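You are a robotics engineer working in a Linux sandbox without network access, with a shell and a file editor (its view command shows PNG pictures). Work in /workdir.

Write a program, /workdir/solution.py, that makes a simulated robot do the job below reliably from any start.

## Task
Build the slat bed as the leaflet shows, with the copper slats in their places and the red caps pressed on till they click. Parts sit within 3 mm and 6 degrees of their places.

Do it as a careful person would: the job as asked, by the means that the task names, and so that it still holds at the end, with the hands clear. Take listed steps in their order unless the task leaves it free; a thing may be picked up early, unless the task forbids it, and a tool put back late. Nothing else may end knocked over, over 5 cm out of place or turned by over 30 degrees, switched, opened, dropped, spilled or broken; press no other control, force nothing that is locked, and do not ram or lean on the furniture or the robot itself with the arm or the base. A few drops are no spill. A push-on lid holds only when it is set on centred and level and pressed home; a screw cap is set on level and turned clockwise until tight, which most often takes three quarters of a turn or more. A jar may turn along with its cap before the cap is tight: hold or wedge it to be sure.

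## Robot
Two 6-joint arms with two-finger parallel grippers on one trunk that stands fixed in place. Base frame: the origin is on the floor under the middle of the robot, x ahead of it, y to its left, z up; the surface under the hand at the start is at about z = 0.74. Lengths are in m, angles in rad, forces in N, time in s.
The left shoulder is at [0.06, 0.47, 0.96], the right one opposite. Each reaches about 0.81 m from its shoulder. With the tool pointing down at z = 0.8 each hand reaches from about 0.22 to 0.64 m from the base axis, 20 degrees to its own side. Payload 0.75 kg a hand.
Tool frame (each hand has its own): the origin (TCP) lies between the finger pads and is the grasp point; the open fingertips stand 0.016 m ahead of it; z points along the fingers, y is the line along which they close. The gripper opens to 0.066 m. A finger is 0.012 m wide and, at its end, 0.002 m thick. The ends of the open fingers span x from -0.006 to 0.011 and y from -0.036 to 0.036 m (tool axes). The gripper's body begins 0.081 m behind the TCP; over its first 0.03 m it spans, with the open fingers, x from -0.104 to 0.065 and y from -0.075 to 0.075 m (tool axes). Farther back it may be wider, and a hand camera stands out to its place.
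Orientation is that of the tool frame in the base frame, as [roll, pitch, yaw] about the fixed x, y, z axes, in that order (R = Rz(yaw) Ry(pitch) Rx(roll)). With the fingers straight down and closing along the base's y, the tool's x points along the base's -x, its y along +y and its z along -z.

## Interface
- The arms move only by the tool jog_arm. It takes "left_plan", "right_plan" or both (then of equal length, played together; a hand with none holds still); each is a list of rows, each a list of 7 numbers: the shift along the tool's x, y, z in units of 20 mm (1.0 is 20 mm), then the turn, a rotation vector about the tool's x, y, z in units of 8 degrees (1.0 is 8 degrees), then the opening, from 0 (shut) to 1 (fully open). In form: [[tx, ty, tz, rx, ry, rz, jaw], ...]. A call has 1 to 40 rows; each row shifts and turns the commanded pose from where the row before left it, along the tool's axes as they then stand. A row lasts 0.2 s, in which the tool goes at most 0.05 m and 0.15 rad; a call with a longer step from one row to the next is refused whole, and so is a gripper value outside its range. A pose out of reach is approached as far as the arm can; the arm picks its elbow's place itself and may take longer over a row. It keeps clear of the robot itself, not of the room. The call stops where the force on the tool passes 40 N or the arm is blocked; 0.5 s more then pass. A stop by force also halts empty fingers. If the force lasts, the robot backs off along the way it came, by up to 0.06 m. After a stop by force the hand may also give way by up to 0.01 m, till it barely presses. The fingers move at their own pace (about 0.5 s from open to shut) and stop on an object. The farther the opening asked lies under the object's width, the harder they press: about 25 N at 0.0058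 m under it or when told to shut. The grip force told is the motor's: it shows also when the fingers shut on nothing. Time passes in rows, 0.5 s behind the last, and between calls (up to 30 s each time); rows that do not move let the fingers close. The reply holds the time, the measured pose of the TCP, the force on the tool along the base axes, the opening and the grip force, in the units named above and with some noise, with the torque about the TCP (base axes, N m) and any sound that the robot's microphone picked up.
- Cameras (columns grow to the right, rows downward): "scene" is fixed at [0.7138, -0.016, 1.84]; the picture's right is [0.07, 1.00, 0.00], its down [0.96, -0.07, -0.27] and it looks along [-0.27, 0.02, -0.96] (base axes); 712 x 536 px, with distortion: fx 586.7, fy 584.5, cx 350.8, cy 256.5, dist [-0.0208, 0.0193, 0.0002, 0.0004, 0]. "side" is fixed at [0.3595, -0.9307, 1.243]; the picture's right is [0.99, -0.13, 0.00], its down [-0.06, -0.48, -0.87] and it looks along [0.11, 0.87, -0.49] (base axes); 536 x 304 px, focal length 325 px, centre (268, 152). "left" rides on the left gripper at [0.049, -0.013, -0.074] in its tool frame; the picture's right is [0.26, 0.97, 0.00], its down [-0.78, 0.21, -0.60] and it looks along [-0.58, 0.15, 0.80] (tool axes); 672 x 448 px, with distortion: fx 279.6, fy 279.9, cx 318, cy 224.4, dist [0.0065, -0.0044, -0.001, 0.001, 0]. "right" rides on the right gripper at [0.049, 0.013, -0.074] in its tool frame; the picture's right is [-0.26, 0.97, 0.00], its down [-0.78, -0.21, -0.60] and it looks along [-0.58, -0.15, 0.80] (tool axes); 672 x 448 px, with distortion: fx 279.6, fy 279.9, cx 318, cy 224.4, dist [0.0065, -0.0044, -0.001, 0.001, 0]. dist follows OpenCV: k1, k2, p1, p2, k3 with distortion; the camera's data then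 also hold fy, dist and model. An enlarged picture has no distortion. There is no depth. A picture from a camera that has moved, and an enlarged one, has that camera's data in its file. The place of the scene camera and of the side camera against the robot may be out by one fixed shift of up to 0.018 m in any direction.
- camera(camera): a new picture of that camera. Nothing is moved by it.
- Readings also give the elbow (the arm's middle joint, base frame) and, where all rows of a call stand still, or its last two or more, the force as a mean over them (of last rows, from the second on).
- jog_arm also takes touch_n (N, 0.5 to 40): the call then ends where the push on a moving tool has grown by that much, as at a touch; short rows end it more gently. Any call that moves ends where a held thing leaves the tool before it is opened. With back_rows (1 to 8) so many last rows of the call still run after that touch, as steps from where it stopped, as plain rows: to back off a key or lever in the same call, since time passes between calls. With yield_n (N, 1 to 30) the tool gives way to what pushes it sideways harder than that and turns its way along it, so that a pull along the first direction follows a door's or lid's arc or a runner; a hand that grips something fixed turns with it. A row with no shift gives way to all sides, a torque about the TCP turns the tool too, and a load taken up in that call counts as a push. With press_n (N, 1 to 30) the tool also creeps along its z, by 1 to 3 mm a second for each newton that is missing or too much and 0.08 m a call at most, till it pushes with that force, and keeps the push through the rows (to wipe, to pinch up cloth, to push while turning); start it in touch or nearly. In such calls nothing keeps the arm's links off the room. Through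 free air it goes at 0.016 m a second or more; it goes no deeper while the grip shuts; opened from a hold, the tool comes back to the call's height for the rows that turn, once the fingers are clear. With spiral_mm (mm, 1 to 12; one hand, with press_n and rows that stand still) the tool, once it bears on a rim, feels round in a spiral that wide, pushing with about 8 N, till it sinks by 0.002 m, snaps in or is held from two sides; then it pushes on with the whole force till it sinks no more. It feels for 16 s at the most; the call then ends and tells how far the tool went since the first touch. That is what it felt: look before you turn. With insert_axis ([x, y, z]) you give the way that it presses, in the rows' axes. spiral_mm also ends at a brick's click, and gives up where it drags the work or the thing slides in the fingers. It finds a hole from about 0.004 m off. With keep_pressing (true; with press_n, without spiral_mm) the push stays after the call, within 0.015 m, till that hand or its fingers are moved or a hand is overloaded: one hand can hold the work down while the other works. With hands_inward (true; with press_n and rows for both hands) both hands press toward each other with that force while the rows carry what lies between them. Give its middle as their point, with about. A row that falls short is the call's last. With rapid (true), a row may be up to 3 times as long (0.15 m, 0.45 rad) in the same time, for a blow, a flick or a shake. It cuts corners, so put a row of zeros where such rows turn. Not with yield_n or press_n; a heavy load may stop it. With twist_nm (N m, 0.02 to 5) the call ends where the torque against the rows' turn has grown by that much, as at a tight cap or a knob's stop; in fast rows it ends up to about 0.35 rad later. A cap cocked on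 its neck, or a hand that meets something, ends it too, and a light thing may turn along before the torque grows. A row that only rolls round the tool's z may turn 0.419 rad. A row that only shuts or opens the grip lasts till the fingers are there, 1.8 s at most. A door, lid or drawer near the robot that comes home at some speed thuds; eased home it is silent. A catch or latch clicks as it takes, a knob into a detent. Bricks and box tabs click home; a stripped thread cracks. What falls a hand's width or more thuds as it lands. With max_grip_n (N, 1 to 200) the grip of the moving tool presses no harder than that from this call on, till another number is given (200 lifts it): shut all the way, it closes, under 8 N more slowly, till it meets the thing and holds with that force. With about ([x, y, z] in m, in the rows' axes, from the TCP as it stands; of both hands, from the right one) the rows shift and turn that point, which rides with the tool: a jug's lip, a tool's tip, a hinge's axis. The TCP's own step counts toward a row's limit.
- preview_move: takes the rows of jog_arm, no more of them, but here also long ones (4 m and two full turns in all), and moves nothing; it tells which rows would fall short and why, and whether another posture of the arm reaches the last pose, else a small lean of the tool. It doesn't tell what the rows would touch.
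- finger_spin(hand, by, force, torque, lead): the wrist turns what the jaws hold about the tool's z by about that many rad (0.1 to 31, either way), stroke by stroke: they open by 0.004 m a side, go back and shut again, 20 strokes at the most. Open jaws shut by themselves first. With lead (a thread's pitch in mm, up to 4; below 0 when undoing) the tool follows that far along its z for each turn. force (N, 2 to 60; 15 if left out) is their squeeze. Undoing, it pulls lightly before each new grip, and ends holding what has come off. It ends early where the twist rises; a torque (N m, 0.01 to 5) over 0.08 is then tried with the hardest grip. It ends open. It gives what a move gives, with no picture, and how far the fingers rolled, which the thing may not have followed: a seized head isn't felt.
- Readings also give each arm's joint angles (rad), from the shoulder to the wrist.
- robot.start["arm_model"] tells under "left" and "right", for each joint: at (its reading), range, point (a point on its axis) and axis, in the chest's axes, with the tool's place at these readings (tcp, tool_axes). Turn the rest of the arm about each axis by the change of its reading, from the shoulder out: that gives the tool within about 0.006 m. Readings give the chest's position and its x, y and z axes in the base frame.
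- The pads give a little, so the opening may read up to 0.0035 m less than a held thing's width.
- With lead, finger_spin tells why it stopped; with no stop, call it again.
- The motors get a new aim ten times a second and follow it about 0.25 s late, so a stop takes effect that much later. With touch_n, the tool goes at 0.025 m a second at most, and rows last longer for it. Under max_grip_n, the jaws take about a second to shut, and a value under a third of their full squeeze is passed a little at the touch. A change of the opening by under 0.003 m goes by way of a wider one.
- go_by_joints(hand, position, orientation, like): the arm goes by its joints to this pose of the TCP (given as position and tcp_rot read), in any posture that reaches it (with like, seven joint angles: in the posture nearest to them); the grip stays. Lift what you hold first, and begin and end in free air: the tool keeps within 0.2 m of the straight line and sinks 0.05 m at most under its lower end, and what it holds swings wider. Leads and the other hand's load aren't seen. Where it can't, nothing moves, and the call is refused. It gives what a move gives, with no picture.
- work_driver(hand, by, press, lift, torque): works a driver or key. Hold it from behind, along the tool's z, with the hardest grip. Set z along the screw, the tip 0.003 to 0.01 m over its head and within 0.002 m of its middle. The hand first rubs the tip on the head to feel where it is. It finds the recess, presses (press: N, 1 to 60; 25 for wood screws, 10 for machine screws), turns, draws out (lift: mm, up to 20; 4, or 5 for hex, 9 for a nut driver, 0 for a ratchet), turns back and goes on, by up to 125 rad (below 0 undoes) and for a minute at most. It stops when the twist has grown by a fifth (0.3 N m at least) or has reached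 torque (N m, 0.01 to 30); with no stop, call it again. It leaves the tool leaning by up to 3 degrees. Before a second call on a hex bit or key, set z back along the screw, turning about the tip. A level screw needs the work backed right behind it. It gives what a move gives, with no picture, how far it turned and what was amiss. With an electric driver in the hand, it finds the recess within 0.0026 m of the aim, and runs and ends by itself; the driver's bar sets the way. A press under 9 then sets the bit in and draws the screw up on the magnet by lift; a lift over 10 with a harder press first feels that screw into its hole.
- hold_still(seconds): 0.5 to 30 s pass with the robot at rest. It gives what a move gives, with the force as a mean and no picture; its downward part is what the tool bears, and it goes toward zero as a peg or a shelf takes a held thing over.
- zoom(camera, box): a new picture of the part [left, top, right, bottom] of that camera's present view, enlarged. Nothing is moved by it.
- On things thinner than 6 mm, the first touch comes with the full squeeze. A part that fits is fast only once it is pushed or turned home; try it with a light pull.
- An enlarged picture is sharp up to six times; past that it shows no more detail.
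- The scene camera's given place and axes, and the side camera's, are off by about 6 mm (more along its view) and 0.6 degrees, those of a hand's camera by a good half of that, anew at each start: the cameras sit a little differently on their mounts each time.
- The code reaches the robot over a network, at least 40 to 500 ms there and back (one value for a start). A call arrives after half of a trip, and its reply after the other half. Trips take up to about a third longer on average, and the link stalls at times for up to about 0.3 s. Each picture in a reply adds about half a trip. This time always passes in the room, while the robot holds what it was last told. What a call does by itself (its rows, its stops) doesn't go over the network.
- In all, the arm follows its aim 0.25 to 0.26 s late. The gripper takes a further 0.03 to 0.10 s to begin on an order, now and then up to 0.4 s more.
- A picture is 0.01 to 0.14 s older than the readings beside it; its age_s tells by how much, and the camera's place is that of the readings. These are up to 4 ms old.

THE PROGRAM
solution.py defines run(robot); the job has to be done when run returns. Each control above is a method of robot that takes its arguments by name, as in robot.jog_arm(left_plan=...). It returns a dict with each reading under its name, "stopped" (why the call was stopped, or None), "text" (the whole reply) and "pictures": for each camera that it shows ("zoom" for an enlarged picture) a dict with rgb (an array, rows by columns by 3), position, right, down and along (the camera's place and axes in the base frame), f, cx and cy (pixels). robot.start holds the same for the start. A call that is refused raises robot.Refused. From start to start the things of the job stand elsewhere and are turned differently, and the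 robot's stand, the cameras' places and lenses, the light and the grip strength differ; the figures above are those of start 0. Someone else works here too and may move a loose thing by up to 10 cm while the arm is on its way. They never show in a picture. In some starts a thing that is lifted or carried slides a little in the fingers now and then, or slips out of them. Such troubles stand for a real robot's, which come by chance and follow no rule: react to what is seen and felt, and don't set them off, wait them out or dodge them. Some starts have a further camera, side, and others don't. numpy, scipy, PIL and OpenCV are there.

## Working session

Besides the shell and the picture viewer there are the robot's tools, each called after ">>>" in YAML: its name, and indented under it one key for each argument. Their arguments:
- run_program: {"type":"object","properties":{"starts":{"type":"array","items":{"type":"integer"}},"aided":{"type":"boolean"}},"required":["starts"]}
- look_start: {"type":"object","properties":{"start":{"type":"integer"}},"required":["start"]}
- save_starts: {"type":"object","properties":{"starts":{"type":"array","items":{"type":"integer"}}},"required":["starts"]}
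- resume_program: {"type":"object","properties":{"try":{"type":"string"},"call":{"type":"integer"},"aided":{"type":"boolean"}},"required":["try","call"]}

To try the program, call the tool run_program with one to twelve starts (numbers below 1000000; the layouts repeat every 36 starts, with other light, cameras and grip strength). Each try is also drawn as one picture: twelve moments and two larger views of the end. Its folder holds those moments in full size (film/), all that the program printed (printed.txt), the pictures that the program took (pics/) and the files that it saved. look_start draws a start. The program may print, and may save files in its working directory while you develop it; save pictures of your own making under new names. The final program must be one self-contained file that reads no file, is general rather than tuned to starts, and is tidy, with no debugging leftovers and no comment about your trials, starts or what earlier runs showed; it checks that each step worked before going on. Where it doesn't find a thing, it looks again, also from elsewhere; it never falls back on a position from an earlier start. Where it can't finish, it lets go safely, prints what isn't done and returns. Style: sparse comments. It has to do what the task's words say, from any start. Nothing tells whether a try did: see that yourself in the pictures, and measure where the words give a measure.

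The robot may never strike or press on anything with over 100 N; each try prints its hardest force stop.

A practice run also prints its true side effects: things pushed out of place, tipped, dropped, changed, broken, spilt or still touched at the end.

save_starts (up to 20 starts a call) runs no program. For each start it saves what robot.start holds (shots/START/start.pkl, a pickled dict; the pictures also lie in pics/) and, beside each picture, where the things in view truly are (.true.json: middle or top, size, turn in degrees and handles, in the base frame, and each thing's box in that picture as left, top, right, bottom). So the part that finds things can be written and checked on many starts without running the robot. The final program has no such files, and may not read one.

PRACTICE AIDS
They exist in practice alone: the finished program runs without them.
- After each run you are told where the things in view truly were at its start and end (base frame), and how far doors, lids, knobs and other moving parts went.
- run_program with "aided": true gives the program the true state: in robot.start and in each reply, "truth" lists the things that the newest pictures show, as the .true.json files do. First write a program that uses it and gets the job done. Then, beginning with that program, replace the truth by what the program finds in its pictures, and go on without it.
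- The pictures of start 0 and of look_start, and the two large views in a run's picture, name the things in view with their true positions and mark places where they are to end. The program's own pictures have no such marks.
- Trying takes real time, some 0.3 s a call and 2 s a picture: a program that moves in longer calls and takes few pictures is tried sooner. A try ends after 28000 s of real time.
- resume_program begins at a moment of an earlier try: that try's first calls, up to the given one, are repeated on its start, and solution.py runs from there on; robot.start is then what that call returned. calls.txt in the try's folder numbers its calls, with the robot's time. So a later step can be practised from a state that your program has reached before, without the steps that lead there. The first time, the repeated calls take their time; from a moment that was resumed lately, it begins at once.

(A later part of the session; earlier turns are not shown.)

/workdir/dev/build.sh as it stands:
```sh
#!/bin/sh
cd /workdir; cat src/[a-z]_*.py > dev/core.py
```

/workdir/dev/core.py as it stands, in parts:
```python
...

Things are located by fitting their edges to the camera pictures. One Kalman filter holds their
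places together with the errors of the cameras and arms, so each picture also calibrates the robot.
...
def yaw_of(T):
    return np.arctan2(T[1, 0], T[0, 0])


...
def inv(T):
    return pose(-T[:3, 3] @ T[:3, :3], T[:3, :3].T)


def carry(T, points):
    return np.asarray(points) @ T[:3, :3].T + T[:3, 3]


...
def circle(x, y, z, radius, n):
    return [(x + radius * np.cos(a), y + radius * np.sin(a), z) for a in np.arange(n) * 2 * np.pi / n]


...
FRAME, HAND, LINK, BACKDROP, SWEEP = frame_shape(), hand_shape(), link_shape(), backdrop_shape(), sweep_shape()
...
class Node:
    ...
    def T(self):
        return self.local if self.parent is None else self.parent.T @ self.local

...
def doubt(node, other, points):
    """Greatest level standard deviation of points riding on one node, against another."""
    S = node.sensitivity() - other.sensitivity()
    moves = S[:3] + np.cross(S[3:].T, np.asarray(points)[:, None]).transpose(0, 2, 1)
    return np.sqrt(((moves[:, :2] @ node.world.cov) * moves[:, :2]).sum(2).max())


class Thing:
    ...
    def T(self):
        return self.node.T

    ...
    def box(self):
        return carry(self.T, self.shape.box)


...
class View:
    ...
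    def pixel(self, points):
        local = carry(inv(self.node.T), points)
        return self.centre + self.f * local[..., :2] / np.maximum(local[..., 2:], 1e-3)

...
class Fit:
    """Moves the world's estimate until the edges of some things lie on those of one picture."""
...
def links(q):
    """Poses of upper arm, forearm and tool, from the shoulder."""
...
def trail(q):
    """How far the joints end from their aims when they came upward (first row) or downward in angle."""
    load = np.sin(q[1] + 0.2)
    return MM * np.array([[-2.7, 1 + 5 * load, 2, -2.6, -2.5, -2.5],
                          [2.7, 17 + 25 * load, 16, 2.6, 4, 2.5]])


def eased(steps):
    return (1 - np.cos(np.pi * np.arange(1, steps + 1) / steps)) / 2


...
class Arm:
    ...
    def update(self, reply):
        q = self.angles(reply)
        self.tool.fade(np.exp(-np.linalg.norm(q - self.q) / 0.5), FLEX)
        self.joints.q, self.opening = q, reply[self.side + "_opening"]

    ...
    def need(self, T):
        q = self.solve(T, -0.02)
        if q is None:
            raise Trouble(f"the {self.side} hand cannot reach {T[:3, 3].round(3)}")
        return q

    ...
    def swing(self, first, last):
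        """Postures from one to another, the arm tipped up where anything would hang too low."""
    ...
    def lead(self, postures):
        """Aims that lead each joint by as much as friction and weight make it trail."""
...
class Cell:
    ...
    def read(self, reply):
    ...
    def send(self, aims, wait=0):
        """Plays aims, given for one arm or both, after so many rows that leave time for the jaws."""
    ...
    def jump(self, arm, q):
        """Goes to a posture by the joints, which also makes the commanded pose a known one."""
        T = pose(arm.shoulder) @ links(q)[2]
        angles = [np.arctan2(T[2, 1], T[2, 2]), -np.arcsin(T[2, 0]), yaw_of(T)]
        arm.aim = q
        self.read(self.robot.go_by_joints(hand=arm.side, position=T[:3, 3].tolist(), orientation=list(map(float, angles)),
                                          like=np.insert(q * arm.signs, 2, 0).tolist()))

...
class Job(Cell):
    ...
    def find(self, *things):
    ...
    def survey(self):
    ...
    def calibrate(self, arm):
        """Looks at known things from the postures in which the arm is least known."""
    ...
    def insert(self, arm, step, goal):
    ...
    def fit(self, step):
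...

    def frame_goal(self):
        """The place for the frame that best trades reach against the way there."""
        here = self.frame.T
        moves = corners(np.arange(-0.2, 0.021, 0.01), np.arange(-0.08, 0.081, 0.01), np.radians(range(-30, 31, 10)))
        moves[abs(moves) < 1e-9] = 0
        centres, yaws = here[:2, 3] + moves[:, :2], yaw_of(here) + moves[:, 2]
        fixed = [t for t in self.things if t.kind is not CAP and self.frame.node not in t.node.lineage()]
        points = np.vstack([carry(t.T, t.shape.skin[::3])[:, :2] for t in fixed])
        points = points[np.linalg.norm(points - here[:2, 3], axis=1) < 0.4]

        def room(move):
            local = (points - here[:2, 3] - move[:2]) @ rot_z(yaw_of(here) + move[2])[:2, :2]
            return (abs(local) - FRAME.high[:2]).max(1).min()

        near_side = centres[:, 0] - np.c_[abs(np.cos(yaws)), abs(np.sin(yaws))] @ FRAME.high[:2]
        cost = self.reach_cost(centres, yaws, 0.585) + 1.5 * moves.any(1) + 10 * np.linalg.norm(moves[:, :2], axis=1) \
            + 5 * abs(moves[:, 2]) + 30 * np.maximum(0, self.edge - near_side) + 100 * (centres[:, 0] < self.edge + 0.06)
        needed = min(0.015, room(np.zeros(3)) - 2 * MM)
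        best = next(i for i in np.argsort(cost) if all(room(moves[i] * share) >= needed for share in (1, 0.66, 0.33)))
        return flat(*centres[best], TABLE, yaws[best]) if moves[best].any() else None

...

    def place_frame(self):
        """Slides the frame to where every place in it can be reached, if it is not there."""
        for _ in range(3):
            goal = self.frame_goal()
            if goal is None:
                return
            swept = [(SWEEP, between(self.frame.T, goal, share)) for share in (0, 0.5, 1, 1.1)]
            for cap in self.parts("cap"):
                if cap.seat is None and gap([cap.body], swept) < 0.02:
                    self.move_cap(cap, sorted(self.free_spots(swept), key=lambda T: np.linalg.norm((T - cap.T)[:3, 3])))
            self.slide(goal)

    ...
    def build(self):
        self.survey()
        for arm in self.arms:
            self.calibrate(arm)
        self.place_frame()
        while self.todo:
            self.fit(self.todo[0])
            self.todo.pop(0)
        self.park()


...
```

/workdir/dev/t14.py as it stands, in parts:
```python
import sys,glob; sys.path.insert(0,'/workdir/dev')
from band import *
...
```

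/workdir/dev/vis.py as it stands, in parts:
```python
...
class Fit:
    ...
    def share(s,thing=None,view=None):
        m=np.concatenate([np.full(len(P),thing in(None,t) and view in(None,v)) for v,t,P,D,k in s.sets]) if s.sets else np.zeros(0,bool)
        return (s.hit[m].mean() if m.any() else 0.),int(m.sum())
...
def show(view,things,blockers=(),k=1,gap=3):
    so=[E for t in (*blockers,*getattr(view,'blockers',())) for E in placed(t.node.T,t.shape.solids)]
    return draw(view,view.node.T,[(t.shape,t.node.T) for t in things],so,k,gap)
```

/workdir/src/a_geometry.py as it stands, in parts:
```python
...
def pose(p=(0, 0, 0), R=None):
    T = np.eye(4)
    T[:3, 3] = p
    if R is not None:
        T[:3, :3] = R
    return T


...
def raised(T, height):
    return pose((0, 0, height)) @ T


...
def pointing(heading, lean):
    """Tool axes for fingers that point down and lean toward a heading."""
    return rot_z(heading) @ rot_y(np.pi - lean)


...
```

View /workdir/start0/pics/000_scene.png

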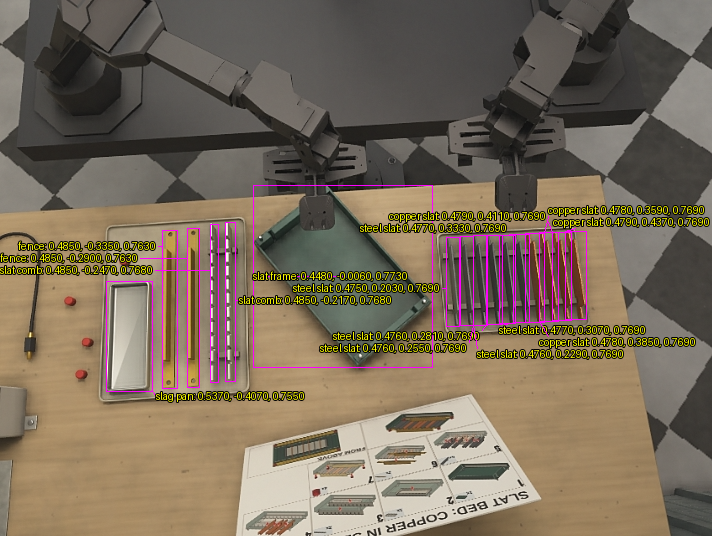

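```bash
cd /workdir; cat runs/013_start0/calls.txt | head -8; ls runs/013_start0; cat > dev/wrap.py <<'EOF'
import os
os.environ['OMP_NUM_THREADS']=os.environ['OPENBLAS_NUM_THREADS']='1'
import sys,time,pickle,glob,traceback,functools,importlib.util,shutil
import numpy as np, cv2
np.set_printoptions(suppress=True,linewidth=220,precision=1)
shutil.copy('/workdir/dev/core.py','core_used.py') if os.path.basename(os.getcwd())!='workdir' else None
sys.path.insert(0,'/workdir/dev')
import core
from core import *
LOG=None; N=[0]; NOW=[0.0]; FITS=[0]; DEPTH=[0]
def log(*a):
    print(f'[{N[0]:4d}]'+' '*DEPTH[0],*a,file=LOG,flush=True)
def fmt(T): return '(%.1f %.1f %.1f | %.1f t%.1f)'%(*(T[:3,3]*1e3),np.degrees(yaw_of(T)),np.degrees(np.arccos(np.clip(abs(T[2,2]),0,1))))
GLOB={k:v for k,v in vars(core).items() if isinstance(v,(Shape,Kind))}
GLOB.update({k+'.shape':v.shape for k,v in list(GLOB.items()) if isinstance(v,Kind) and v.shape is not FRAME})
IDS={id(v):k for k,v in GLOB.items()}
class P(pickle.Pickler):
    def persistent_id(s,o):
        if isinstance(o,Spy): return 'robot'
        if isinstance(o,np.ndarray) and o.dtype==np.uint8 and o.ndim==3: return ('img',)+o.shape
        return IDS.get(id(o))
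class U(pickle.Unpickler):
    robot=None
    def persistent_load(s,k):
        if isinstance(k,tuple): return np.zeros(k[1:],'u1')
        return s.robot if k=='robot' else GLOB[k]
def dump(o,f):
    with open(f,'wb') as h: P(h).dump(o)
def load(f,robot=None):
    u=U(open(f,'rb')); u.robot=robot; return u.load()
class Spy:
    def __init__(s,r): s.r=r; s.start=r.start; s.Refused=r.Refused; s.f=open('calls.pkl','wb'); s.job=None; s.last=r.start
    def __getattr__(s,name):
        def call(**k):
            try: r=getattr(s.r,name)(**k)
            except s.Refused as e:
                N[0]+=1; log('REFUSED',name,e); raise
            N[0]+=1; NOW[0]=r.get('time',NOW[0]); s.last=r
            slim={a:b for a,b in r.items() if a!='pictures'}
            aims={a.side:a.aim.copy() for a in s.job.arms} if s.job else None
            pickle.dump((N[0],name,k,slim,aims),s.f); s.f.flush()
            if name not in('camera','zoom'):
                sides=[h for h in('left','right') if h+'_plan' in k or k.get('hand')==h]
                t=r['text']; snd=t[t.lower().find('sound'):][:80].replace('\n',' ') if 'sound' in t.lower() else ''
                log('.',name[:3],*[f"{h[0]} n{len(k.get(h+'_plan',[]))} F{np.array(r[h+'_force'])} o{r[h+'_opening']*1e3:.1f}" for h in sides],r['stopped'] or '',snd)
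            return r
        return call
def overlay(fit,name,tag=''):
    v=fit.view; im=np.ascontiguousarray(v.rgb[...,::-1]); s=2 if BIG else 1
    if s>1: im=cv2.resize(im,None,fx=s,fy=s,interpolation=cv2.INTER_CUBIC)
    keep=fit.world.x.copy()
    for z,col in((np.zeros_like(fit.z),(255,0,255)),(fit.z,(0,255,0))):
        fit.world.x=fit.origin+fit.gain@z
        for k,(thing,pts,*_) in enumerate(getattr(fit,'sets',[])):
            if col[0] and k: continue
            for u in v.pixel(carry(thing.T,pts)):
                if abs(u).max()<5000: cv2.circle(im,tuple(np.round(((u+.5)*s-.5)*16).astype(int).tolist()),10,col if k==0 else (255,255,0),-1,cv2.LINE_AA,4)
    fit.world.x=keep
    cv2.putText(im,tag,(4,im.shape[0]-6),0,.45,(0,255,255),1,cv2.LINE_AA)
    cv2.imwrite(name,im,[1,88])
BIG=False
def patch():
    oi=Fit.__init__
    def init(s,view,things,*a,**k):
        job=SPY[0].job; FITS[0]+=1; tag=f'f/{N[0]:04d}_{FITS[0]:03d}'
        if SAVE: 
            rgb,lg,maps=view.rgb,view.log,view.maps; view.log=None; view.maps={}
            dump((job,view,things,cv2.imencode('.png',rgb)[1].tobytes()),tag+'.pkl'); view.log,view.maps=lg,maps
        t0=time.time(); before=things[0].T; oi(s,view,things,*a,**k)
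        keep=s.world.x.copy(); s.world.x=s.origin+s.gain@s.z; after=things[0].T; s.world.x=keep
        cam=next((a.side for a in job.arms if view.node.parent is a.camera),'scene')
        txt=f'{cam} f{view.f:.0f} '+' '.join(f'{t.name[:2] if i else t.name}:{s.share[t]:.2f}/{s.count[t]}' for i,t in enumerate(things[:6]))+f' z2={s.z@s.z:.0f}'
        log('fit',tag[2:],txt,'d',(after-before)[:3,3]*1e3,fmt(after),'%.1fs'%(time.time()-t0)); overlay(s,tag+'.jpg',txt)
    Fit.__init__=init
    def trace(cls,name,show=None,ck=False):
        f=getattr(cls,name,None)
        if f is None: return
        @functools.wraps(f)
        def g(s,*a,**k):
            SPY[0].job=s
            if ck: dump(s,f'ck_{NOW[0]:.2f}.pkl'); log('CK',f'{NOW[0]:.2f}')
            log(name,*[getattr(x,'side',None) or getattr(x,'name',None) or (fmt(x) if getattr(x,'shape',0)==(4,4) else '') for x in a]); DEPTH[0]+=1
            try:
                r=f(s,*a,**k)
                if show: log('->',name,show(s,r,*a))
                return r
            except Trouble as e:
                if not hasattr(e,'told'): e.told=1; log('TROUBLE',e); print(f'[{N[0]}] T:',str(e)[:90])
                raise
            finally: DEPTH[0]-=1
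        setattr(cls,name,g)
    for n in 'survey calibrate take release watch insert set_down move_cap press slide grasp find locate recover'.split(): trace(Job,n)
    trace(Job,'place_frame',ck=True); trace(Job,'fit',ck=True)
    trace(Job,'frame_goal',lambda s,r:r is not None and fmt(s.frame.T)+fmt(r))
    trace(Job,'route',lambda s,r,*a:r and [(l.arm.side,l.start.grip,round(l.start.cost,1),round(l.end.cost,1)) for l in r])
    trace(Job,'inspect',lambda s,r,arm,p,*a:fmt(inv(s.frame.T)@p.T)+' doubt %.2f'%(1e3*doubt(p.node,s.frame.node,p.box())))
    om=Arm.miss
    def miss(s,T,marks):
        r=om(s,T,marks); log('miss',(carry(s.T,marks)-carry(T,marks)).mean(0)*1e3,np.array(r)*1e3); return r
    Arm.miss=miss
SPY=[None]; SAVE=True
def run(robot,main=None):
    global LOG
    LOG=open('log.txt','w'); os.makedirs('f',exist_ok=True); patch(); spy=SPY[0]=Spy(robot); t0=time.time()
    try:
        if robot.start.get('time',0)>0:
            f=sorted(glob.glob(f"/workdir/runs/*/ck_{robot.start['time']:.2f}.pkl"))[-1]; log('resume',f)
            job=load(f,spy); NOW[0]=robot.start['time']; spy.job=job
            N[0]=int([l for l in open(os.path.dirname(f)+'/log.txt') if f"CK {NOW[0]:.2f}" in l][0][1:5])
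        else: job=Job(spy); spy.job=job
        (main or Job.build)(job)
    except Exception as e:
        log(traceback.format_exc()); print('EXC',repr(e)[:200],traceback.extract_tb(e.__traceback__)[-1][1:3])
    job=spy.job
    if job:
        dump(job,'end.pkl')
        for t in job.things: log('end',t.name,fmt(t.T),fmt(inv(job.frame.T)@t.T) if t.seat is not None else '')
        print('calls',N[0],'sim %.0fs'%NOW[0],'real %.0fs'%(time.time()-t0),'todo',len(job.todo))
EOF
cat > solution.py <<'EOF'
import sys; sys.path.insert(0,'/workdir/dev')
import wrap
def run(robot): wrap.run(robot)
EOF
python3 - <<'EOF'
import re
p='/workdir/src/e_job.py'; s=open(p).read()
s=s.replace("""        self.survey()
        for arm in self.arms:
            self.calibrate(arm)
        self.place_frame()
""","""        if self.frame is None:
            self.survey()
            for arm in self.arms:
                self.calibrate(arm)
        if len(self.todo) == 19:
            self.place_frame()
""")
open(p,'w').write(s)
EOF
sh dev/build.sh; df -h /workdir | tail -1; nproc; free -m
```

```text
1 1.2 s go_by_joints
2 3.0 s go_by_joints
3 7.2 s jog_arm
4 8.9 s jog_arm
5 9.0 s camera
6 9.1 s zoom
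7 9.2 s zoom
8 12.3 s jog_arm
calls.txt
film
film.png
log.pkl
pics
printed.txt
solution.py
/dev/vda        252G  3.3G   78G   5% /
2
               total        used        free      shared  buff/cache   available
Mem:            3984         322        3695          13         181        3662
Swap:              0           0           0
```

>>> run_program:
  starts: [0]

```text
start 0: the program ran to its end; ended at 133 s after 71 calls; force stops 0; side effects: sb comb0 is still touched; picture: runs/014_start0/film.png
truly, at the start (base frame, m): slat frame middle [0.448, -0.006, 0.773], turned -144.0 degrees; slag pan middle [0.537, -0.407, 0.755], turned 0.0 degrees; slat comb middle [0.485, -0.217, 0.768], turned 0.0 degrees; slat comb middle [0.485, -0.247, 0.768], turned 0.0 degrees; steel slat middle [0.477, 0.333, 0.769], turned -1.0 degrees; steel slat middle [0.477, 0.307, 0.769], turned -1.0 degrees; copper slat middle [0.479, 0.437, 0.769], turned -1.0 degrees; steel slat middle [0.476, 0.281, 0.769], turned -1.0 degrees; copper slat middle [0.479, 0.411, 0.769], turned -1.0 degrees; copper slat middle [0.478, 0.385, 0.769], turned -1.0 degrees; steel slat middle [0.476, 0.255, 0.769], turned -1.0 degrees; copper slat middle [0.478, 0.359, 0.769], turned -1.0 degrees; steel slat middle [0.476, 0.229, 0.769], turned -1.0 degrees; steel slat middle [0.475, 0.203, 0.769], turned -1.0 degrees; fence middle [0.485, -0.29, 0.763], turned 0.0 degrees; fence middle [0.485, -0.335, 0.763], turned 0.0 degrees
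truly, at the end (base frame, m): slat frame middle [0.448, -0.006, 0.773], turned -144.0 degrees; slag pan middle [0.449, -0.005, 0.757], turned 36.0 degrees; slat comb middle [0.415, 0.037, 0.808], turned 36.0 degrees; slat comb middle [0.485, -0.247, 0.768], turned 0.0 degrees; steel slat middle [0.477, 0.333, 0.769], turned -1.0 degrees; steel slat middle [0.477, 0.307, 0.769], turned -1.0 degrees; copper slat middle [0.479, 0.437, 0.769], turned -1.0 degrees; steel slat middle [0.476, 0.281, 0.769], turned -1.0 degrees; copper slat middle [0.479, 0.411, 0.769], turned -1.0 degrees; copper slat middle [0.478, 0.385, 0.769], turned -1.0 degrees; steel slat middle [0.476, 0.255, 0.769], turned -1.0 degrees; copper slat middle [0.478, 0.359, 0.769], turned -1.0 degrees; steel slat middle [0.476, 0.229, 0.769], turned -1.0 degrees; steel slat middle [0.475, 0.203, 0.769], turned -1.0 degrees; fence middle [0.485, -0.29, 0.763], turned 0.0 degrees; fence middle [0.485, -0.335, 0.763], turned 0.0 degrees
[71] T: the right hand does not settle
EXC Trouble('the right hand does not settle') (1102, 'approach')
calls 71 sim 133s real 149s todo 18
```

```bash
cd /workdir; cut -c1-200 runs/014_start0/log.txt | head -190
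```

```text
[   0] survey
[   1]  . go_ l n0 F[1.6 7.4 2. ] o66.1  
[   2]  . go_ r n0 F[ 0.6 -7.8  2.5] o66.0  
[   3]  find frame tray rack
[   4]   locate frame 
[   5]    fit 0005_001 scene f1306 frame:0.81/560 z2=1 d [ 3.4  1.8 -0. ] (450.4 -10.6 740.0 | 36.1 t0.0) 0.2s
[   5]   locate tray 
[   6]    fit 0006_002 scene f1391 tray:0.71/344 co:0.80/237 co:0.81/237 z2=2 d [-2.1 -2.2  0. ] (486.3 -328.2 740.0 | -0.2 t0.0) 0.2s
[   6]   locate rack 
[   7]    fit 0007_003 scene f2054 rack:0.64/315 sl:0.87/154 sl:0.90/154 sl:0.90/155 sl:0.89/157 sl:0.89/159 z2=4 d [5.2 5.2 0. ] (483.3 315.8 740.0 | -1.2 t0.0) 0.4s
[   8]  find pan fence fence cap cap cap cap
[   9]   locate pan 
[  10]    fit 0010_004 scene f2097 pan:0.72/333 z2=2 d [-1.9 -2.3 -0.1] (539.5 -413.7 744.9 | -0.2 t0.0) 0.2s
[  10]   locate fence 
[  11]    fit 0011_005 scene f1531 fence:0.94/258 z2=0 d [-2.   0.4  0. ] (490.0 -340.6 745.0 | -0.2 t0.0) 0.1s
[  11]   locate fence 
[  12]    fit 0012_006 scene f1535 fence:0.95/257 z2=0 d [-1.7 -2.3  0. ] (490.3 -295.3 745.0 | -0.2 t0.0) 0.1s
[  12]   locate cap 
[  13]    fit 0013_007 scene f3490 cap:0.83/32 z2=0 d [ 1.8  0.9 -0. ] (397.9 -426.4 745.0 | 0.0 t0.0) 0.1s
[  13]   locate cap 
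[  14]    fit 0014_008 scene f3485 cap:0.79/32 z2=0 d [ 1.  0. -0.] (548.7 -493.6 740.0 | 0.0 t0.0) 0.2s
[  14]   locate cap 
[  15]    fit 0015_009 scene f3480 cap:0.80/32 z2=0 d [-0.2  0.4 -0. ] (607.6 -502.3 740.0 | 0.0 t0.0) 0.1s
[  15]   locate cap 
[  16]    fit 0016_010 scene f3485 cap:0.80/34 z2=0 d [ 0.7 -0.  -0. ] (467.9 -530.2 740.0 | 0.0 t0.0) 0.1s
[  16] calibrate left
[  17]  . jog l n40 F[0.5 0.3 4. ] o66.1  
[  18]  . jog l n2 F[ 1.2 -0.5  2.7] o66.1  
[  19]  fit 0019_011 left f280 frame:0.74/229 z2=8 d [-15.7   5.4  -0. ] (439.1 -5.6 740.0 | 36.3 t0.0) 0.2s
[  20]  . jog l n12 F[-11.2   3.4  -2.4] o66.1  
[  21]  fit 0021_012 left f280 frame:0.77/278 ra:0.68/130 st:0.69/65 st:0.89/81 st:0.87/93 st:0.78/97 z2=11 d [ 1.6 -3.1 -0.1] (440.6 -8.7 739.9 | 36.4 t0.0) 0.3s
[  22]  . jog l n31 F[0.  0.6 1.6] o66.1  
[  23]  fit 0023_013 left f280 frame:0.78/443 ra:0.60/60 st:0.00/0 st:0.00/0 st:0.72/3 st:0.00/0 z2=1 d [-0.4 -2.1  0. ] (440.2 -10.8 739.9 | 36.5 t0.0) 0.2s
[  24]  . jog l n34 F[ 7.1 -1.4 -2.3] o66.1  
[  25]  fit 0025_014 left f280 frame:0.73/222 ra:0.61/123 st:0.58/57 st:0.72/70 st:0.83/79 st:0.83/91 z2=5 d [ 0.3  1.1 -0. ] (440.5 -9.7 739.9 | 36.4 t0.1) 0.2s
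[  26]  . jog l n9 F[ 9.1 -1.3 -0.8] o66.1  
[  27]  fit 0027_015 left f280 frame:0.74/229 ra:0.55/120 st:0.65/56 st:0.86/52 st:0.83/57 st:0.83/98 z2=12 d [-0.1  1.6  0. ] (440.3 -8.1 739.9 | 36.3 t0.1) 0.3s
[  27] calibrate right
[  28]  . jog r n40 F[0.7 0.7 3.2] o66.0  
[  29]  . jog r n2 F[ 0.6 -0.3  2.3] o66.0  
[  30]  fit 0030_016 right f280 frame:0.78/398 z2=2 d [ 4.7  2.3 -0. ] (445.1 -5.8 739.9 | 36.6 t0.1) 0.2s
[  31]  . jog r n16 F[-10.4  -5.6  -4. ] o66.0  
[  32]  fit 0032_017 right f280 frame:0.77/294 tr:0.83/238 co:0.60/172 co:0.63/184 fe:0.91/51 fe:0.83/111 z2=3 d [ 0.4  0.1 -0. ] (445.4 -5.7 739.9 | 36.6 t0.1) 0.2s
[  33]  . jog r n20 F[ 8.   0.3 -1. ] o66.0  
[  34]  fit 0034_018 right f280 frame:0.77/199 tr:0.71/100 co:0.72/147 co:0.79/172 fe:0.88/205 fe:0.91/177 z2=3 d [-0.9  0.4 -0. ] (444.5 -5.3 739.9 | 36.5 t0.1) 0.2s
[  35]  . jog r n31 F[-1.9 -6.2  1.7] o66.0  
[  36]  fit 0036_019 right f280 frame:0.81/314 tr:0.53/62 co:0.74/24 co:0.70/17 fe:0.92/16 fe:0.88/24 z2=3 d [ 0.7 -0.9 -0. ] (445.2 -6.1 739.9 | 36.6 t0.1) 0.1s
[  37]  . jog r n35 F[ 4.9  0.9 -3.3] o66.0  
[  38]  fit 0038_020 right f280 frame:0.81/246 tr:0.74/128 co:0.79/136 co:0.79/216 fe:0.91/209 fe:0.91/203 z2=2 d [0.1 0.1 0. ] (445.3 -6.0 739.9 | 36.5 t0.1) 0.2s
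[  38] CK 76.70
[  38] place_frame
[  38]  frame_goal
[  38]   -> frame_goal False
[  38] CK 76.70
[  38] fit pan
[  38]  route pan (445.3 -6.0 746.8 | 36.5 t0.1)
[  38]   -> route [('right', 44, np.float64(0.0), np.float64(0.2))]
[  38]  take right pan (534.9 -372.0 767.5 | -179.8 t10.0)
[  38]   grasp right pan pan (534.9 -372.0 767.5 | -179.8 t10.0)
[  39]    . jog r n24 F[ 5.8  1.4 -3.2] o66.0  
[  40]    fit 0040_021 right f280 pan:0.71/216 z2=2 d [ 1.4 -0.1 -0.1] (535.2 -407.9 744.9 | 0.3 t0.0) 0.1s
[  41]    . jog r n11 F[-6.9 -1.1  2.8] o20.4  
[  41]    miss [ 0.3 -1.3  1.2] [1.3 1.2]
[  42]    . jog r n4 F[-7.1 -1.9  2.9] o20.4  
[  42]    miss [ 1.1 -0.5 -0. ] [1.2 0. ]
[  43]    . jog r n2 F[-4.7 -1.9  4.6] o2.7  
[  43]  insert right pan (-0.0 0.0 6.9 | -0.0 t0.0)
[  44]   . jog r n30 F[-4.2 -5.   0.8] o2.7  
[  44]   watch left pan 
[  44]   inspect right pan
[  45]    fit 0045_022 left f1061 pan:0.81/244 fr:0.80/238 z2=8 d [-0.4  0.5 -1. ] (442.7 -7.4 754.5 | 36.3 t0.7) 0.2s
[  46]    fit 0046_023 right f280 pan:0.78/125 fr:0.82/118 z2=7 d [-0.3  0.5 -0.1] (442.5 -6.9 754.4 | 36.4 t0.8) 0.1s
[  46]    -> inspect (-3.2 1.1 14.5 | -0.1 t0.8) doubt 0.42
[  47]   . jog r n5 F[ -7.3 -10.2   3.1] o2.7  
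[  47]   miss [-2.  -2.2 -2.8] [3. 4.]
[  48]   . jog r n6 F[-0.5  1.1  0.8] o2.7  
[  48]   miss [ 0.4  0.4 -1.4] [0.6 1.5]
[  49]   . jog r n1 F[12.6 15.8 -4.9] o2.7  
[  49]   inspect right pan
[  50]    fit 0050_024 left f1074 pan:0.85/198 fr:0.80/287 z2=4 d [0.6 0.3 1. ] (446.3 -5.0 747.3 | 36.6 t0.3) 0.1s
[  51]    fit 0051_025 right f280 pan:0.80/124 fr:0.83/109 z2=9 d [-0.  -0.4 -0.3] (446.3 -5.4 747.1 | 36.7 t0.3) 0.1s
[  51]    -> inspect (0.7 -0.0 7.2 | 0.2 t0.3) doubt 0.34
[  51]   release right 
[  52]    . jog r n2 F[ 7.7  9.6 -0.7] o12.5  
[  53]  . jog r n11 F[ 5.2  5.5 -3.3] o12.5  
[  54]  . jog r n2 F[-2.9 -3.5 -2.3] o65.6  
[  54]  inspect right pan
[  55]   fit 0055_026 left f1074 pan:0.88/254 fr:0.79/435 z2=1 d [-0.3  0.1 -0.3] (445.9 -5.3 746.8 | 36.7 t0.1) 0.1s
[  56]   fit 0056_027 right f280 pan:0.75/214 fr:0.86/326 z2=0 d [ 0.  0. -0.] (446.0 -5.3 746.8 | 36.7 t0.1) 0.0s
[  56]   -> inspect (0.5 0.2 6.9 | 0.2 t0.0) doubt 0.29
[  56] CK 106.60
[  56] fit comb
[  56]  route comb (413.6 37.7 746.7 | 36.5 t0.0)
[  56]   -> route [('right', 25, np.float64(0.2), np.float64(0.2))]
[  56]  take right comb (482.8 -217.0 784.0 | -179.8 t20.1)
[  56]   grasp right comb comb (482.8 -217.0 784.0 | -179.8 t20.1)
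[  57]    . jog r n17 F[ 8.2  6.4 -2.2] o65.6  
[  58]    fit 0058_028 right f280 comb:0.65/175 tr:0.76/159 co:0.73/191 z2=2 d [-0.1  0.2  0. ] (483.4 -216.9 749.1 | 0.3 t0.3) 0.1s
[  59]    . jog r n10 F[-5.8 -4.4  3.3] o19.6  
[  59]    miss [-0.6  1.   2.3] [1.1 2.3]
[  60]    . jog r n4 F[-5.  -3.8  3.4] o19.6  
[  60]    miss [ 1.4 -0.2  0.7] [1.4 0.7]
[  61]    . jog r n2 F[-4.2 -2.8  4.7] o3.7  
[  61]  insert right comb (-0.0 54.0 6.9 | -0.0 t0.0)
[  62]   . jog r n24 F[0.1 1.4 0.7] o3.7  
[  62]   watch left comb 
[  62]   inspect right comb
[  63]    fit 0063_029 left f714 comb:0.79/351 fr:0.77/337 z2=2 d [ 0.8  1.  -0.4] (411.5 38.9 797.0 | 36.8 t0.5) 0.1s
[  64]    fit 0064_030 right f280 comb:0.62/134 fr:0.83/181 z2=4 d [ 0.2 -0.9 -0.3] (411.7 38.0 796.7 | 36.6 t0.6) 0.1s
[  64]    -> inspect (-1.4 55.3 56.8 | 0.1 t0.5) doubt 0.44
[  65]   . jog r n4 F[0.4 0.9 1. ] o3.7  
[  65]   miss [-0.2 -3.3 -4.8] [3.5 5.8]
[  66]   . jog r n5 F[ -7.4 -11.8  -1.6] o3.7  
[  66]   miss [-2.3 -2.9 -6.2] [3.8 8.8]
[  67]   . jog r n5 F[ 4.1  6.7 -1.7] o3.7  
[  67]   miss [ 0.1 -2.2 -7. ] [2.6 7.9]
[  68]   . jog r n5 F[ 0.4  1.5 -2.2] o3.7  
[  68]   miss [-1.5 -0.1 -2.1] [1.7 3.1]
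[  69]   . jog r n5 F[ 1.7  2.7 -2.5] o3.7  
[  69]   miss [-1.1  0.3 -1.5] [2.  1.6]
[  70]   . jog r n5 F[ 1.7  2.4 -1.1] o3.7  
[  70]   miss [1.2 1.4 2.2] [1.9 3.1]
[  71]   . jog r n4 F[ 3.6  5.4 -2.6] o3.7  
[  71]   miss [-1.1 -1.4 -3.6] [1.9 4. ]
[  71]   TROUBLE the right hand does not settle
[  71] Traceback (most recent call last):
  File "/workdir/dev/wrap.py", line 111, in run
    (main or Job.build)(job)
    ~~~~~~~~~~~~~~~~~~~^^^^^
  File "/workdir/dev/core.py", line 1684, in build
    self.fit(self.todo[0])
    ~~~~~~~~^^^^^^^^^^^^^^
  File "/workdir/dev/wrap.py", line 84, in g
    r=f(s,*a,**k)
  File "/workdir/dev/core.py", line 1543, in fit
    self.insert(arm, step, goal)
    ~~~~~~~~~~~^^^^^^^^^^^^^^^^^
  File "/workdir/dev/wrap.py", line 84, in g
    r=f(s,*a,**k)
  File "/workdir/dev/core.py", line 1467, in insert
    self.approach(arm, tool_at(step.entry + 0.003), tool_at(step.entry + 0.011), marks, step.kind.play * MM)
    ~~~~~~~~~~~~~^^^^^^^^^^^^^^^^^^^^^^^^^^^^^^^^^^^^^^^^^^^^^^^^^^^^^^^^^^^^^^^^^^^^^^^^^^^^^^^^^^^^^^^^^^^
  File "/workdir/dev/core.py", line 1102, in approach
    raise Trouble(f"the {arm.side} hand does not settle")
core.Trouble: the right hand does not settle

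[  71] end frame (445.8 -5.7 739.9 | 36.5 t0.0) 
[  71] end tray (483.8 -324.6 740.5 | 0.2 t0.1) 
[  71] end rack (473.8 320.7 740.1 | -0.8 t0.0) 
[  71] end comb (412.6 36.4 788.6 | 36.6 t0.2) 
[  71] end comb (483.7 -246.9 749.1 | 0.2 t0.1) 
[  71] end steel slat (472.1 203.5 748.7 | -0.8 t0.2) 
[  71] end steel slat (472.4 229.5 749.0 | -0.8 t0.1) 
[  71] end steel slat (472.8 255.6 749.0 | -0.8 t0.1) 
[  71] end steel slat (473.0 281.6 749.0 | -0.8 t0.0) 
[  71] end steel slat (473.4 307.6 749.0 | -0.8 t0.1) 
[  71] end steel slat (473.8 333.4 749.0 | -0.8 t0.3) 
[  71] end copper slat (474.1 359.6 749.0 | -0.8 t0.0) 
[  71] end copper slat (474.5 385.7 749.0 | -0.8 t0.1) 
[  71] end copper slat (475.0 411.6 749.1 | -0.8 t0.1) 
[  71] end copper slat (475.4 437.7 749.1 | -0.8 t0.3) 
[  71] end pan (446.0 -5.2 746.8 | 36.7 t0.1) (0.5 0.2 6.9 | 0.2 t0.0)
[  71] end fence (484.1 -334.8 744.8 | 0.2 t0.0) 
[  71] end fence (484.0 -289.7 744.9 | 0.2 t0.0) 
[  71] end cap (392.1 -421.6 745.0 | 0.4 t0.0) 
[  71] end cap (543.2 -487.8 740.0 | 0.4 t0.0) 
[  71] end cap (602.0 -496.0 740.0 | 0.4 t0.0) 
[  71] end cap (462.1 -524.9 740.0 | 0.4 t0.0) 
```

View /workdir/runs/014_start0/film.png

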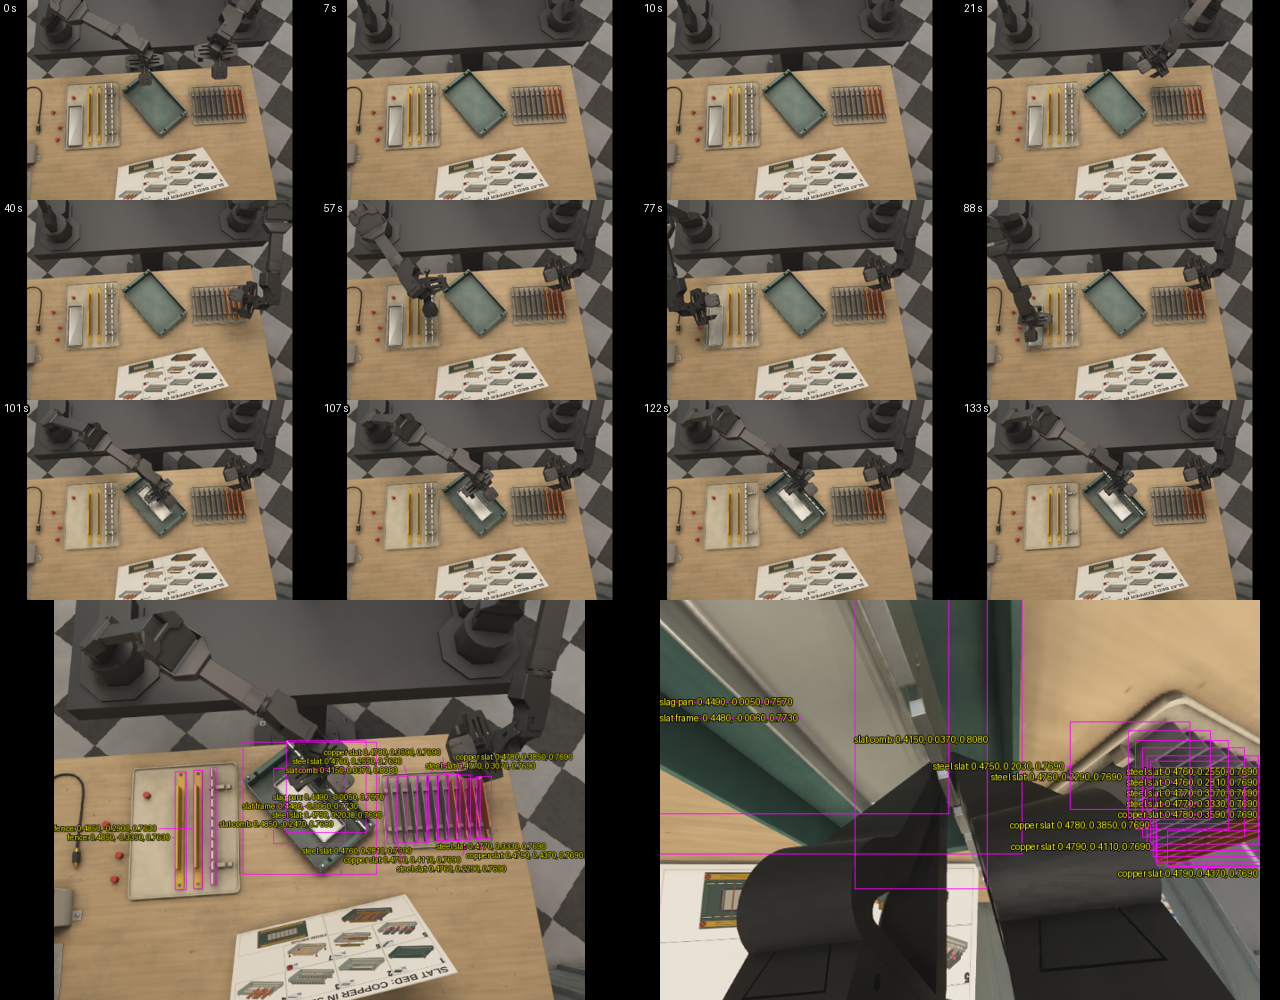

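```bash
cd /workdir; cat > dev/calls.py <<'EOF'
import sys,pickle,numpy as np
np.set_printoptions(suppress=True,linewidth=220,precision=1)
def calls(run):
    f=open(f'{run}/calls.pkl','rb'); out=[]
    while True:
        try: out.append(pickle.load(f))
        except EOFError: return out
SG={'left':np.array([-1,1,1,-1,1,-1]),'right':np.ones(6)}
def Q(r,h): return np.delete(r[h+'_joint angles'],2)*SG[h]
if __name__=='__main__':
    run=sys.argv[1]; a,b=int(sys.argv[2]),int(sys.argv[3]); last={}
    for n,name,k,r,aims in calls(run):
        for h in('left','right'):
            if h+'_plan' in k or k.get('hand')==h:
                q=Q(r,h)
                if a<=n<=b: print(n,h[0],len(k.get(h+'_plan',[])),'q',(q*1e3).round().astype(int),'e',(q-aims[h])*1e3,'da',(aims[h]-last.get(h,aims[h]))*1e3)
                last[h]=aims[h]
EOF
python3 dev/calls.py runs/014_start0 16 71; python3 - <<'EOF'
import sys; sys.path.insert(0,'/workdir/dev')
from calls import *
c=calls('/workdir/runs/014_start0'); print(c[-1][3]['text']); print(c[-1][3].keys())
EOF
```

```text
17 l 40 q [-782  145 1976 -293  710  367] e [16.2  1.3  1.8  6.7  6.1  0.4] da [-2248.2   343.7   124.2  -299.7  -696.1   366.6]
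18 l 2 q [-794  147 1976 -297  707  363] e [ 4.2  3.3  1.8  2.7  3.1 -3.6] da [0. 0. 0. 0. 0. 0.]
20 l 12 q [-380  501 1178  -37 1616 1379] e [-2.5  0.8 21.7 -1.9 -9.4 -2.7] da [ 420.8  356.5 -817.9  264.6  921.5 1015.1]
22 l 31 q [-1314   614  1234   356  1119 -1524] e [  5.9   9.1   1.7 -10.3   2.3   9.9] da [ -942.5   104.7    76.    401.4  -508.7 -2915.6]
24 l 34 q [-124  511 1403 -342 1410 1747] e [-3.  33.2 -1.   5.8 -3.6 -6.4] da [1198.9 -127.1  171.7 -714.1  296.9 3287.3]
26 l 9 q [-178  110 2026 -449 1004 1333] e [ 1.1 27.9 -3.7  7.6  1.7  2. ] da [ -58.  -395.7  625.7 -108.8 -411.3 -422.4]
28 r 40 q [ 787   77 2068  274  684 -342] e [-13.4   1.6   2.3  -4.7   5.6   3.4] da [2250.4  275.4  215.7  278.7 -721.6 -345.4]
29 r 2 q [ 798   79 2068  279  681 -347] e [-2.4  3.6  2.3  0.3  2.6 -1.6] da [0. 0. 0. 0. 0. 0.]
31 r 16 q [ 564  630  885  337 1951  501] e [ 2.1 10.8  7.1 -5.1  1.2 -0.9] da [ -238.6   543.8 -1187.7    63.4  1271.4   847.2]
33 r 20 q [  148    52  2093   438   990 -1340] e [  3.9  22.6  -6.1 -13.   10.5  10.6] da [ -417.7  -589.8  1221.2   108.9  -970.3 -1852.4]
35 r 31 q [1335  545 1349 -372 1100 1573] e [-3.6  4.4 19.   1.8 -3.9 -3.7] da [1194.5  511.2 -769.1 -824.8  124.4 2927.3]
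37 r 35 q [   96   449  1508   337  1360 -1768] e [ 4.5 30.9  4.1 -9.3 -4.5 10.1] da [-1247.1  -122.5   173.9   720.    260.6 -3354.8]
39 r 24 q [ 215  429 1641  -30  920  239] e [-3.8 29.7  2.5  6.1  5.3 -8.7] da [ 127.3  -18.8  134.6 -382.4 -449.8 2025.8]
41 r 11 q [ 208  602 1646  -38  738  253] e [ 0.   0.8 18.3  1.6  2.8  1.4] da [ -10.9  201.9  -10.8   -3.5 -179.5    3.9]
42 r 4 q [ 209  660 1620  -44  714  253] e [-2.5  7.3  7.2 -3.  13.9  4.1] da [  3.6  51.6 -14.9  -1.4 -35.   -2.7]
43 r 2 q [ 209  661 1618  -44  709  253] e [-2.5  8.3  5.2 -3.   8.9  4.1] da [0. 0. 0. 0. 0. 0.]
44 r 30 q [ 937 1094  709  -40 1201  321] e [-2.6 12.1  3.4  6.3  6.6 -3. ] da [ 728.1  429.2 -907.2   -5.3  494.2   75. ]
47 r 5 q [ 939 1114  696  -54 1201  325] e [-2.4  6.6  7.7  2.7  8.6 -0.9] da [  1.7  25.4 -17.3 -10.4  -2.    1.9]
48 r 6 q [ 939 1119  682  -56 1199  323] e [-2.4 12.7 -3.1  1.5  9.5 -3. ] da [ 0.  -1.1 -3.2 -0.8 -2.9  0.1]
49 r 1 q [ 939 1119  689  -54 1190  323] e [-2.4 43.2 -2.5 -1.6  7.7 -4.5] da [  0.  -30.5   6.4   5.1  -7.2   1.5]
52 r 2 q [ 939 1117  702  -54 1180  323] e [-2.4 41.2 10.5 -1.6 -2.3 -4.5] da [0. 0. 0. 0. 0. 0.]
53 r 11 q [ 942  970  642  -49 1384  314] e [-3.6 37.1  9.3 -1.2  5.1  3.2] da [   4.3 -142.9  -58.8    4.6  196.7  -16.7]
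54 r 2 q [ 942  970  653  -49 1375  314] e [-3.6 37.1 20.3 -1.2 -3.9  3.2] da [0. 0. 0. 0. 0. 0.]
57 r 17 q [ 642  374 1766 -297  763  843] e [ 0.7 27.8  4.   4.9  5.4 -7.1] da [-304.4 -586.8 1129.3 -254.1 -621.4  539.4]
59 r 10 q [ 625  513 1744 -340  648  883] e [ 3.6  1.7 14.9  8.7 11.5 -7.3] da [ -19.8  165.2  -32.9  -46.8 -121.    40.2]
60 r 4 q [ 607  597 1710 -361  597  894] e [  0.3   4.7  10.5  11.   12.3 -12.3] da [-14.8  81.  -29.5 -23.3 -51.8  16. ]
61 r 2 q [ 606  597 1710 -372  585  904] e [-0.7  4.7 10.5  0.   0.3 -2.3] da [0. 0. 0. 0. 0. 0.]
62 r 24 q [ 990  887  960 -134  988  414] e [-0.6 12.8  4.9  9.2  3.5 -8.1] da [ 383.9  281.9 -744.4  228.9  399.8 -484.2]
65 r 4 q [ 984  888  991 -136  953  417] e [-0.8  4.9 17.2  6.4 -2.8 -5.4] da [ -5.8   8.9  18.6   0.8 -28.7   0.3]
66 r 5 q [ 990  899  972 -143  976  422] e [-0.3 15.7  7.7  0.7 14.5 -1.4] da [ 5.5  0.2 -9.5 -1.4  5.7  1. ]
67 r 5 q [ 986  897  981 -141  956  422] e [-0.9 20.1 14.7 -0.1  2.6  0.6] da [-3.4 -6.4  2.   2.8 -8.1 -2. ]
68 r 5 q [ 988  892  974 -133  965  414] e [-0.4 20.3 11.2  6.4  7.7 -5.4] da [ 1.5 -5.2 -3.4  1.6  3.9 -2. ]
69 r 5 q [ 988  888  981 -134  956  412] e [ -0.4  17.1  17.4   8.6   0.2 -10.2] da [ 0.  -0.8  0.8 -3.2 -1.5  2.8]
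70 r 5 q [ 988  888  970 -141  962  419] e [-0.4 16.9  8.7  4.3  2.4 -7.2] da [ 0.   0.2 -2.3 -2.7  3.9  4. ]
71 r 4 q [ 988  888  988 -140  953  419] e [-0.4 16.7 23.6  3.7 -6.9 -7.1] da [ 0.   0.2  3.2  1.5  0.3 -0.2]
time: 133.2
left_position: [0.3948, 0.3341, 0.9085]
left_tcp_rot: [-3.012, 0.359, 1.897]
left_force: [-0.3, -0.1, -0.1]
left_ft_torque: [-0.02, 0.0, 0.0]
left_opening: 0.0661
left_grasp_force: 0.2
left_joint angles: [0.18, 0.096, 0.0, 2.033, 0.452, 1.0, -1.333]
left_elbow: [0.1454, 0.4553, 1.2547]
right_position: [0.4193, 0.0336, 0.8238]
right_tcp_rot: [3.14, 0.335, -2.511]
right_force: [3.6, 5.4, -2.6]
right_ft_torque: [-0.19, 0.16, -0.03]
right_opening: 0.0037
right_grasp_force: 25.3
right_joint angles: [0.988, 0.888, 0.0, 0.988, -0.14, 0.953, 0.419]
right_elbow: [0.2062, -0.2459, 1.1032]
right joints allow a turn about the tool's z of: [2.618, -3.491]
chest position: [0.0, 0.0, 0.96]
chest axes: [[1.0, 0.0, 0.0], [0.0, 1.0, 0.0], [0.0, 0.0, 1.0]]
dict_keys(['stopped', 'text', 'time', 'left_position', 'left_tcp_rot', 'left_force', 'left_ft_torque', 'left_opening', 'left_grasp_force', 'left_joint angles', 'left_elbow', 'right_position', 'right_tcp_rot', 'right_force', 'right_ft_torque', 'right_opening', 'right_grasp_force', 'right_joint angles', 'right_elbow', "right joints allow a turn about the tool's z of", 'chest position', 'chest axes'])
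```

```bash
cd /workdir; cat > dev/x1.py <<'EOF'
from wrap import *
def main(job):
    L,R=job.arms
    for a in job.arms: job.jump(a,a.rest)
    out=[]
    def fk(q): return links(q)[2]
    for reach,lean in((.42,0),(.53,10),(.575,0),(.66,30)):
        G={}
        for a in job.arms:
            b=-0.35*a.outward; T=pose(a.shoulder+(reach*np.cos(b),reach*np.sin(b),-0.09),pointing(b+0.3,np.radians(lean))); G[a]=T
        job.send({a:a.lead(a.swing(a.q,a.need(raised(G[a],.02)))) for a in job.arms})
        for mode in('pre','plain','fast'):
          for rep in range(7):
            aims={}
            for a in job.arms:
                q1=a.need(G[a]); q0=a.need(raised(G[a],.015)); way=np.where(abs(q1-q0)>.002,np.sign(q1-q0),1)
                lag=np.where(way>0,*trail(q1)); back=np.where(way>0,*trail(q1)[::-1])
                if mode!='plain': q0=q1-way*np.maximum(abs(q1-q0),(.008,.02,.025,.012,.02,.012))
                n=6 if mode!='fast' else 2
                aims[a]=[q0-back]*3+[q0+(q1-q0)*s-lag for s in eased(n)]
            job.send(aims); rec=[(a.q-a.aim) for a in job.arms]; recs=[rec]
            if rep<2:
                for _ in range(3): job.read(job.robot.hold_still(seconds=.5)); recs.append([(a.q-a.aim) for a in job.arms])
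            else: job.read(job.robot.hold_still(seconds=.8)); recs.append([(a.q-a.aim) for a in job.arms])
            out.append((reach,lean,mode,rep,[a.aim.copy() for a in job.arms],[a.need(G[a]) for a in job.arms],recs))
    pickle.dump(out,open('x1.pkl','wb')); job.things=[]
EOF
cat > solution.py <<'EOF'
import sys; sys.path.insert(0,'/workdir/dev')
import wrap,x1
def run(robot): wrap.run(robot,x1.main)
EOF
python3 - <<'EOF'
import sys,json,glob; sys.path.insert(0,'/workdir/dev')
from calls import *; from core import *
c=calls('/workdir/runs/014_start0')
import os; print(sorted(os.listdir('/workdir/runs/014_start0/pics'))[:60:3])
print([ (n,name,list(r.keys())) for n,name,k,r,a in c if name in('camera','zoom')][-1]); print([r['text'] for n,name,k,r,a in c if name in('camera','zoom')][-2:])
EOF
```

```text
['000_left.json', '000_right.png', '000_side.json', '004_scene.png', '006_zoom.json', '007_zoom.png', '009_zoom.json', '010_scene.png', '012_zoom.json', '013_zoom.png', '015_zoom.json', '016_zoom.png', '021_left.json', '023_left.png', '029_left.json', '031_left.png', '038_right.json', '040_right.png', '046_right.json', '049_right.png']
(64, 'camera', ['stopped', 'text', 'taken'])
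['2.55 times; it has an f, cx and cy of its own', 'taken']
```

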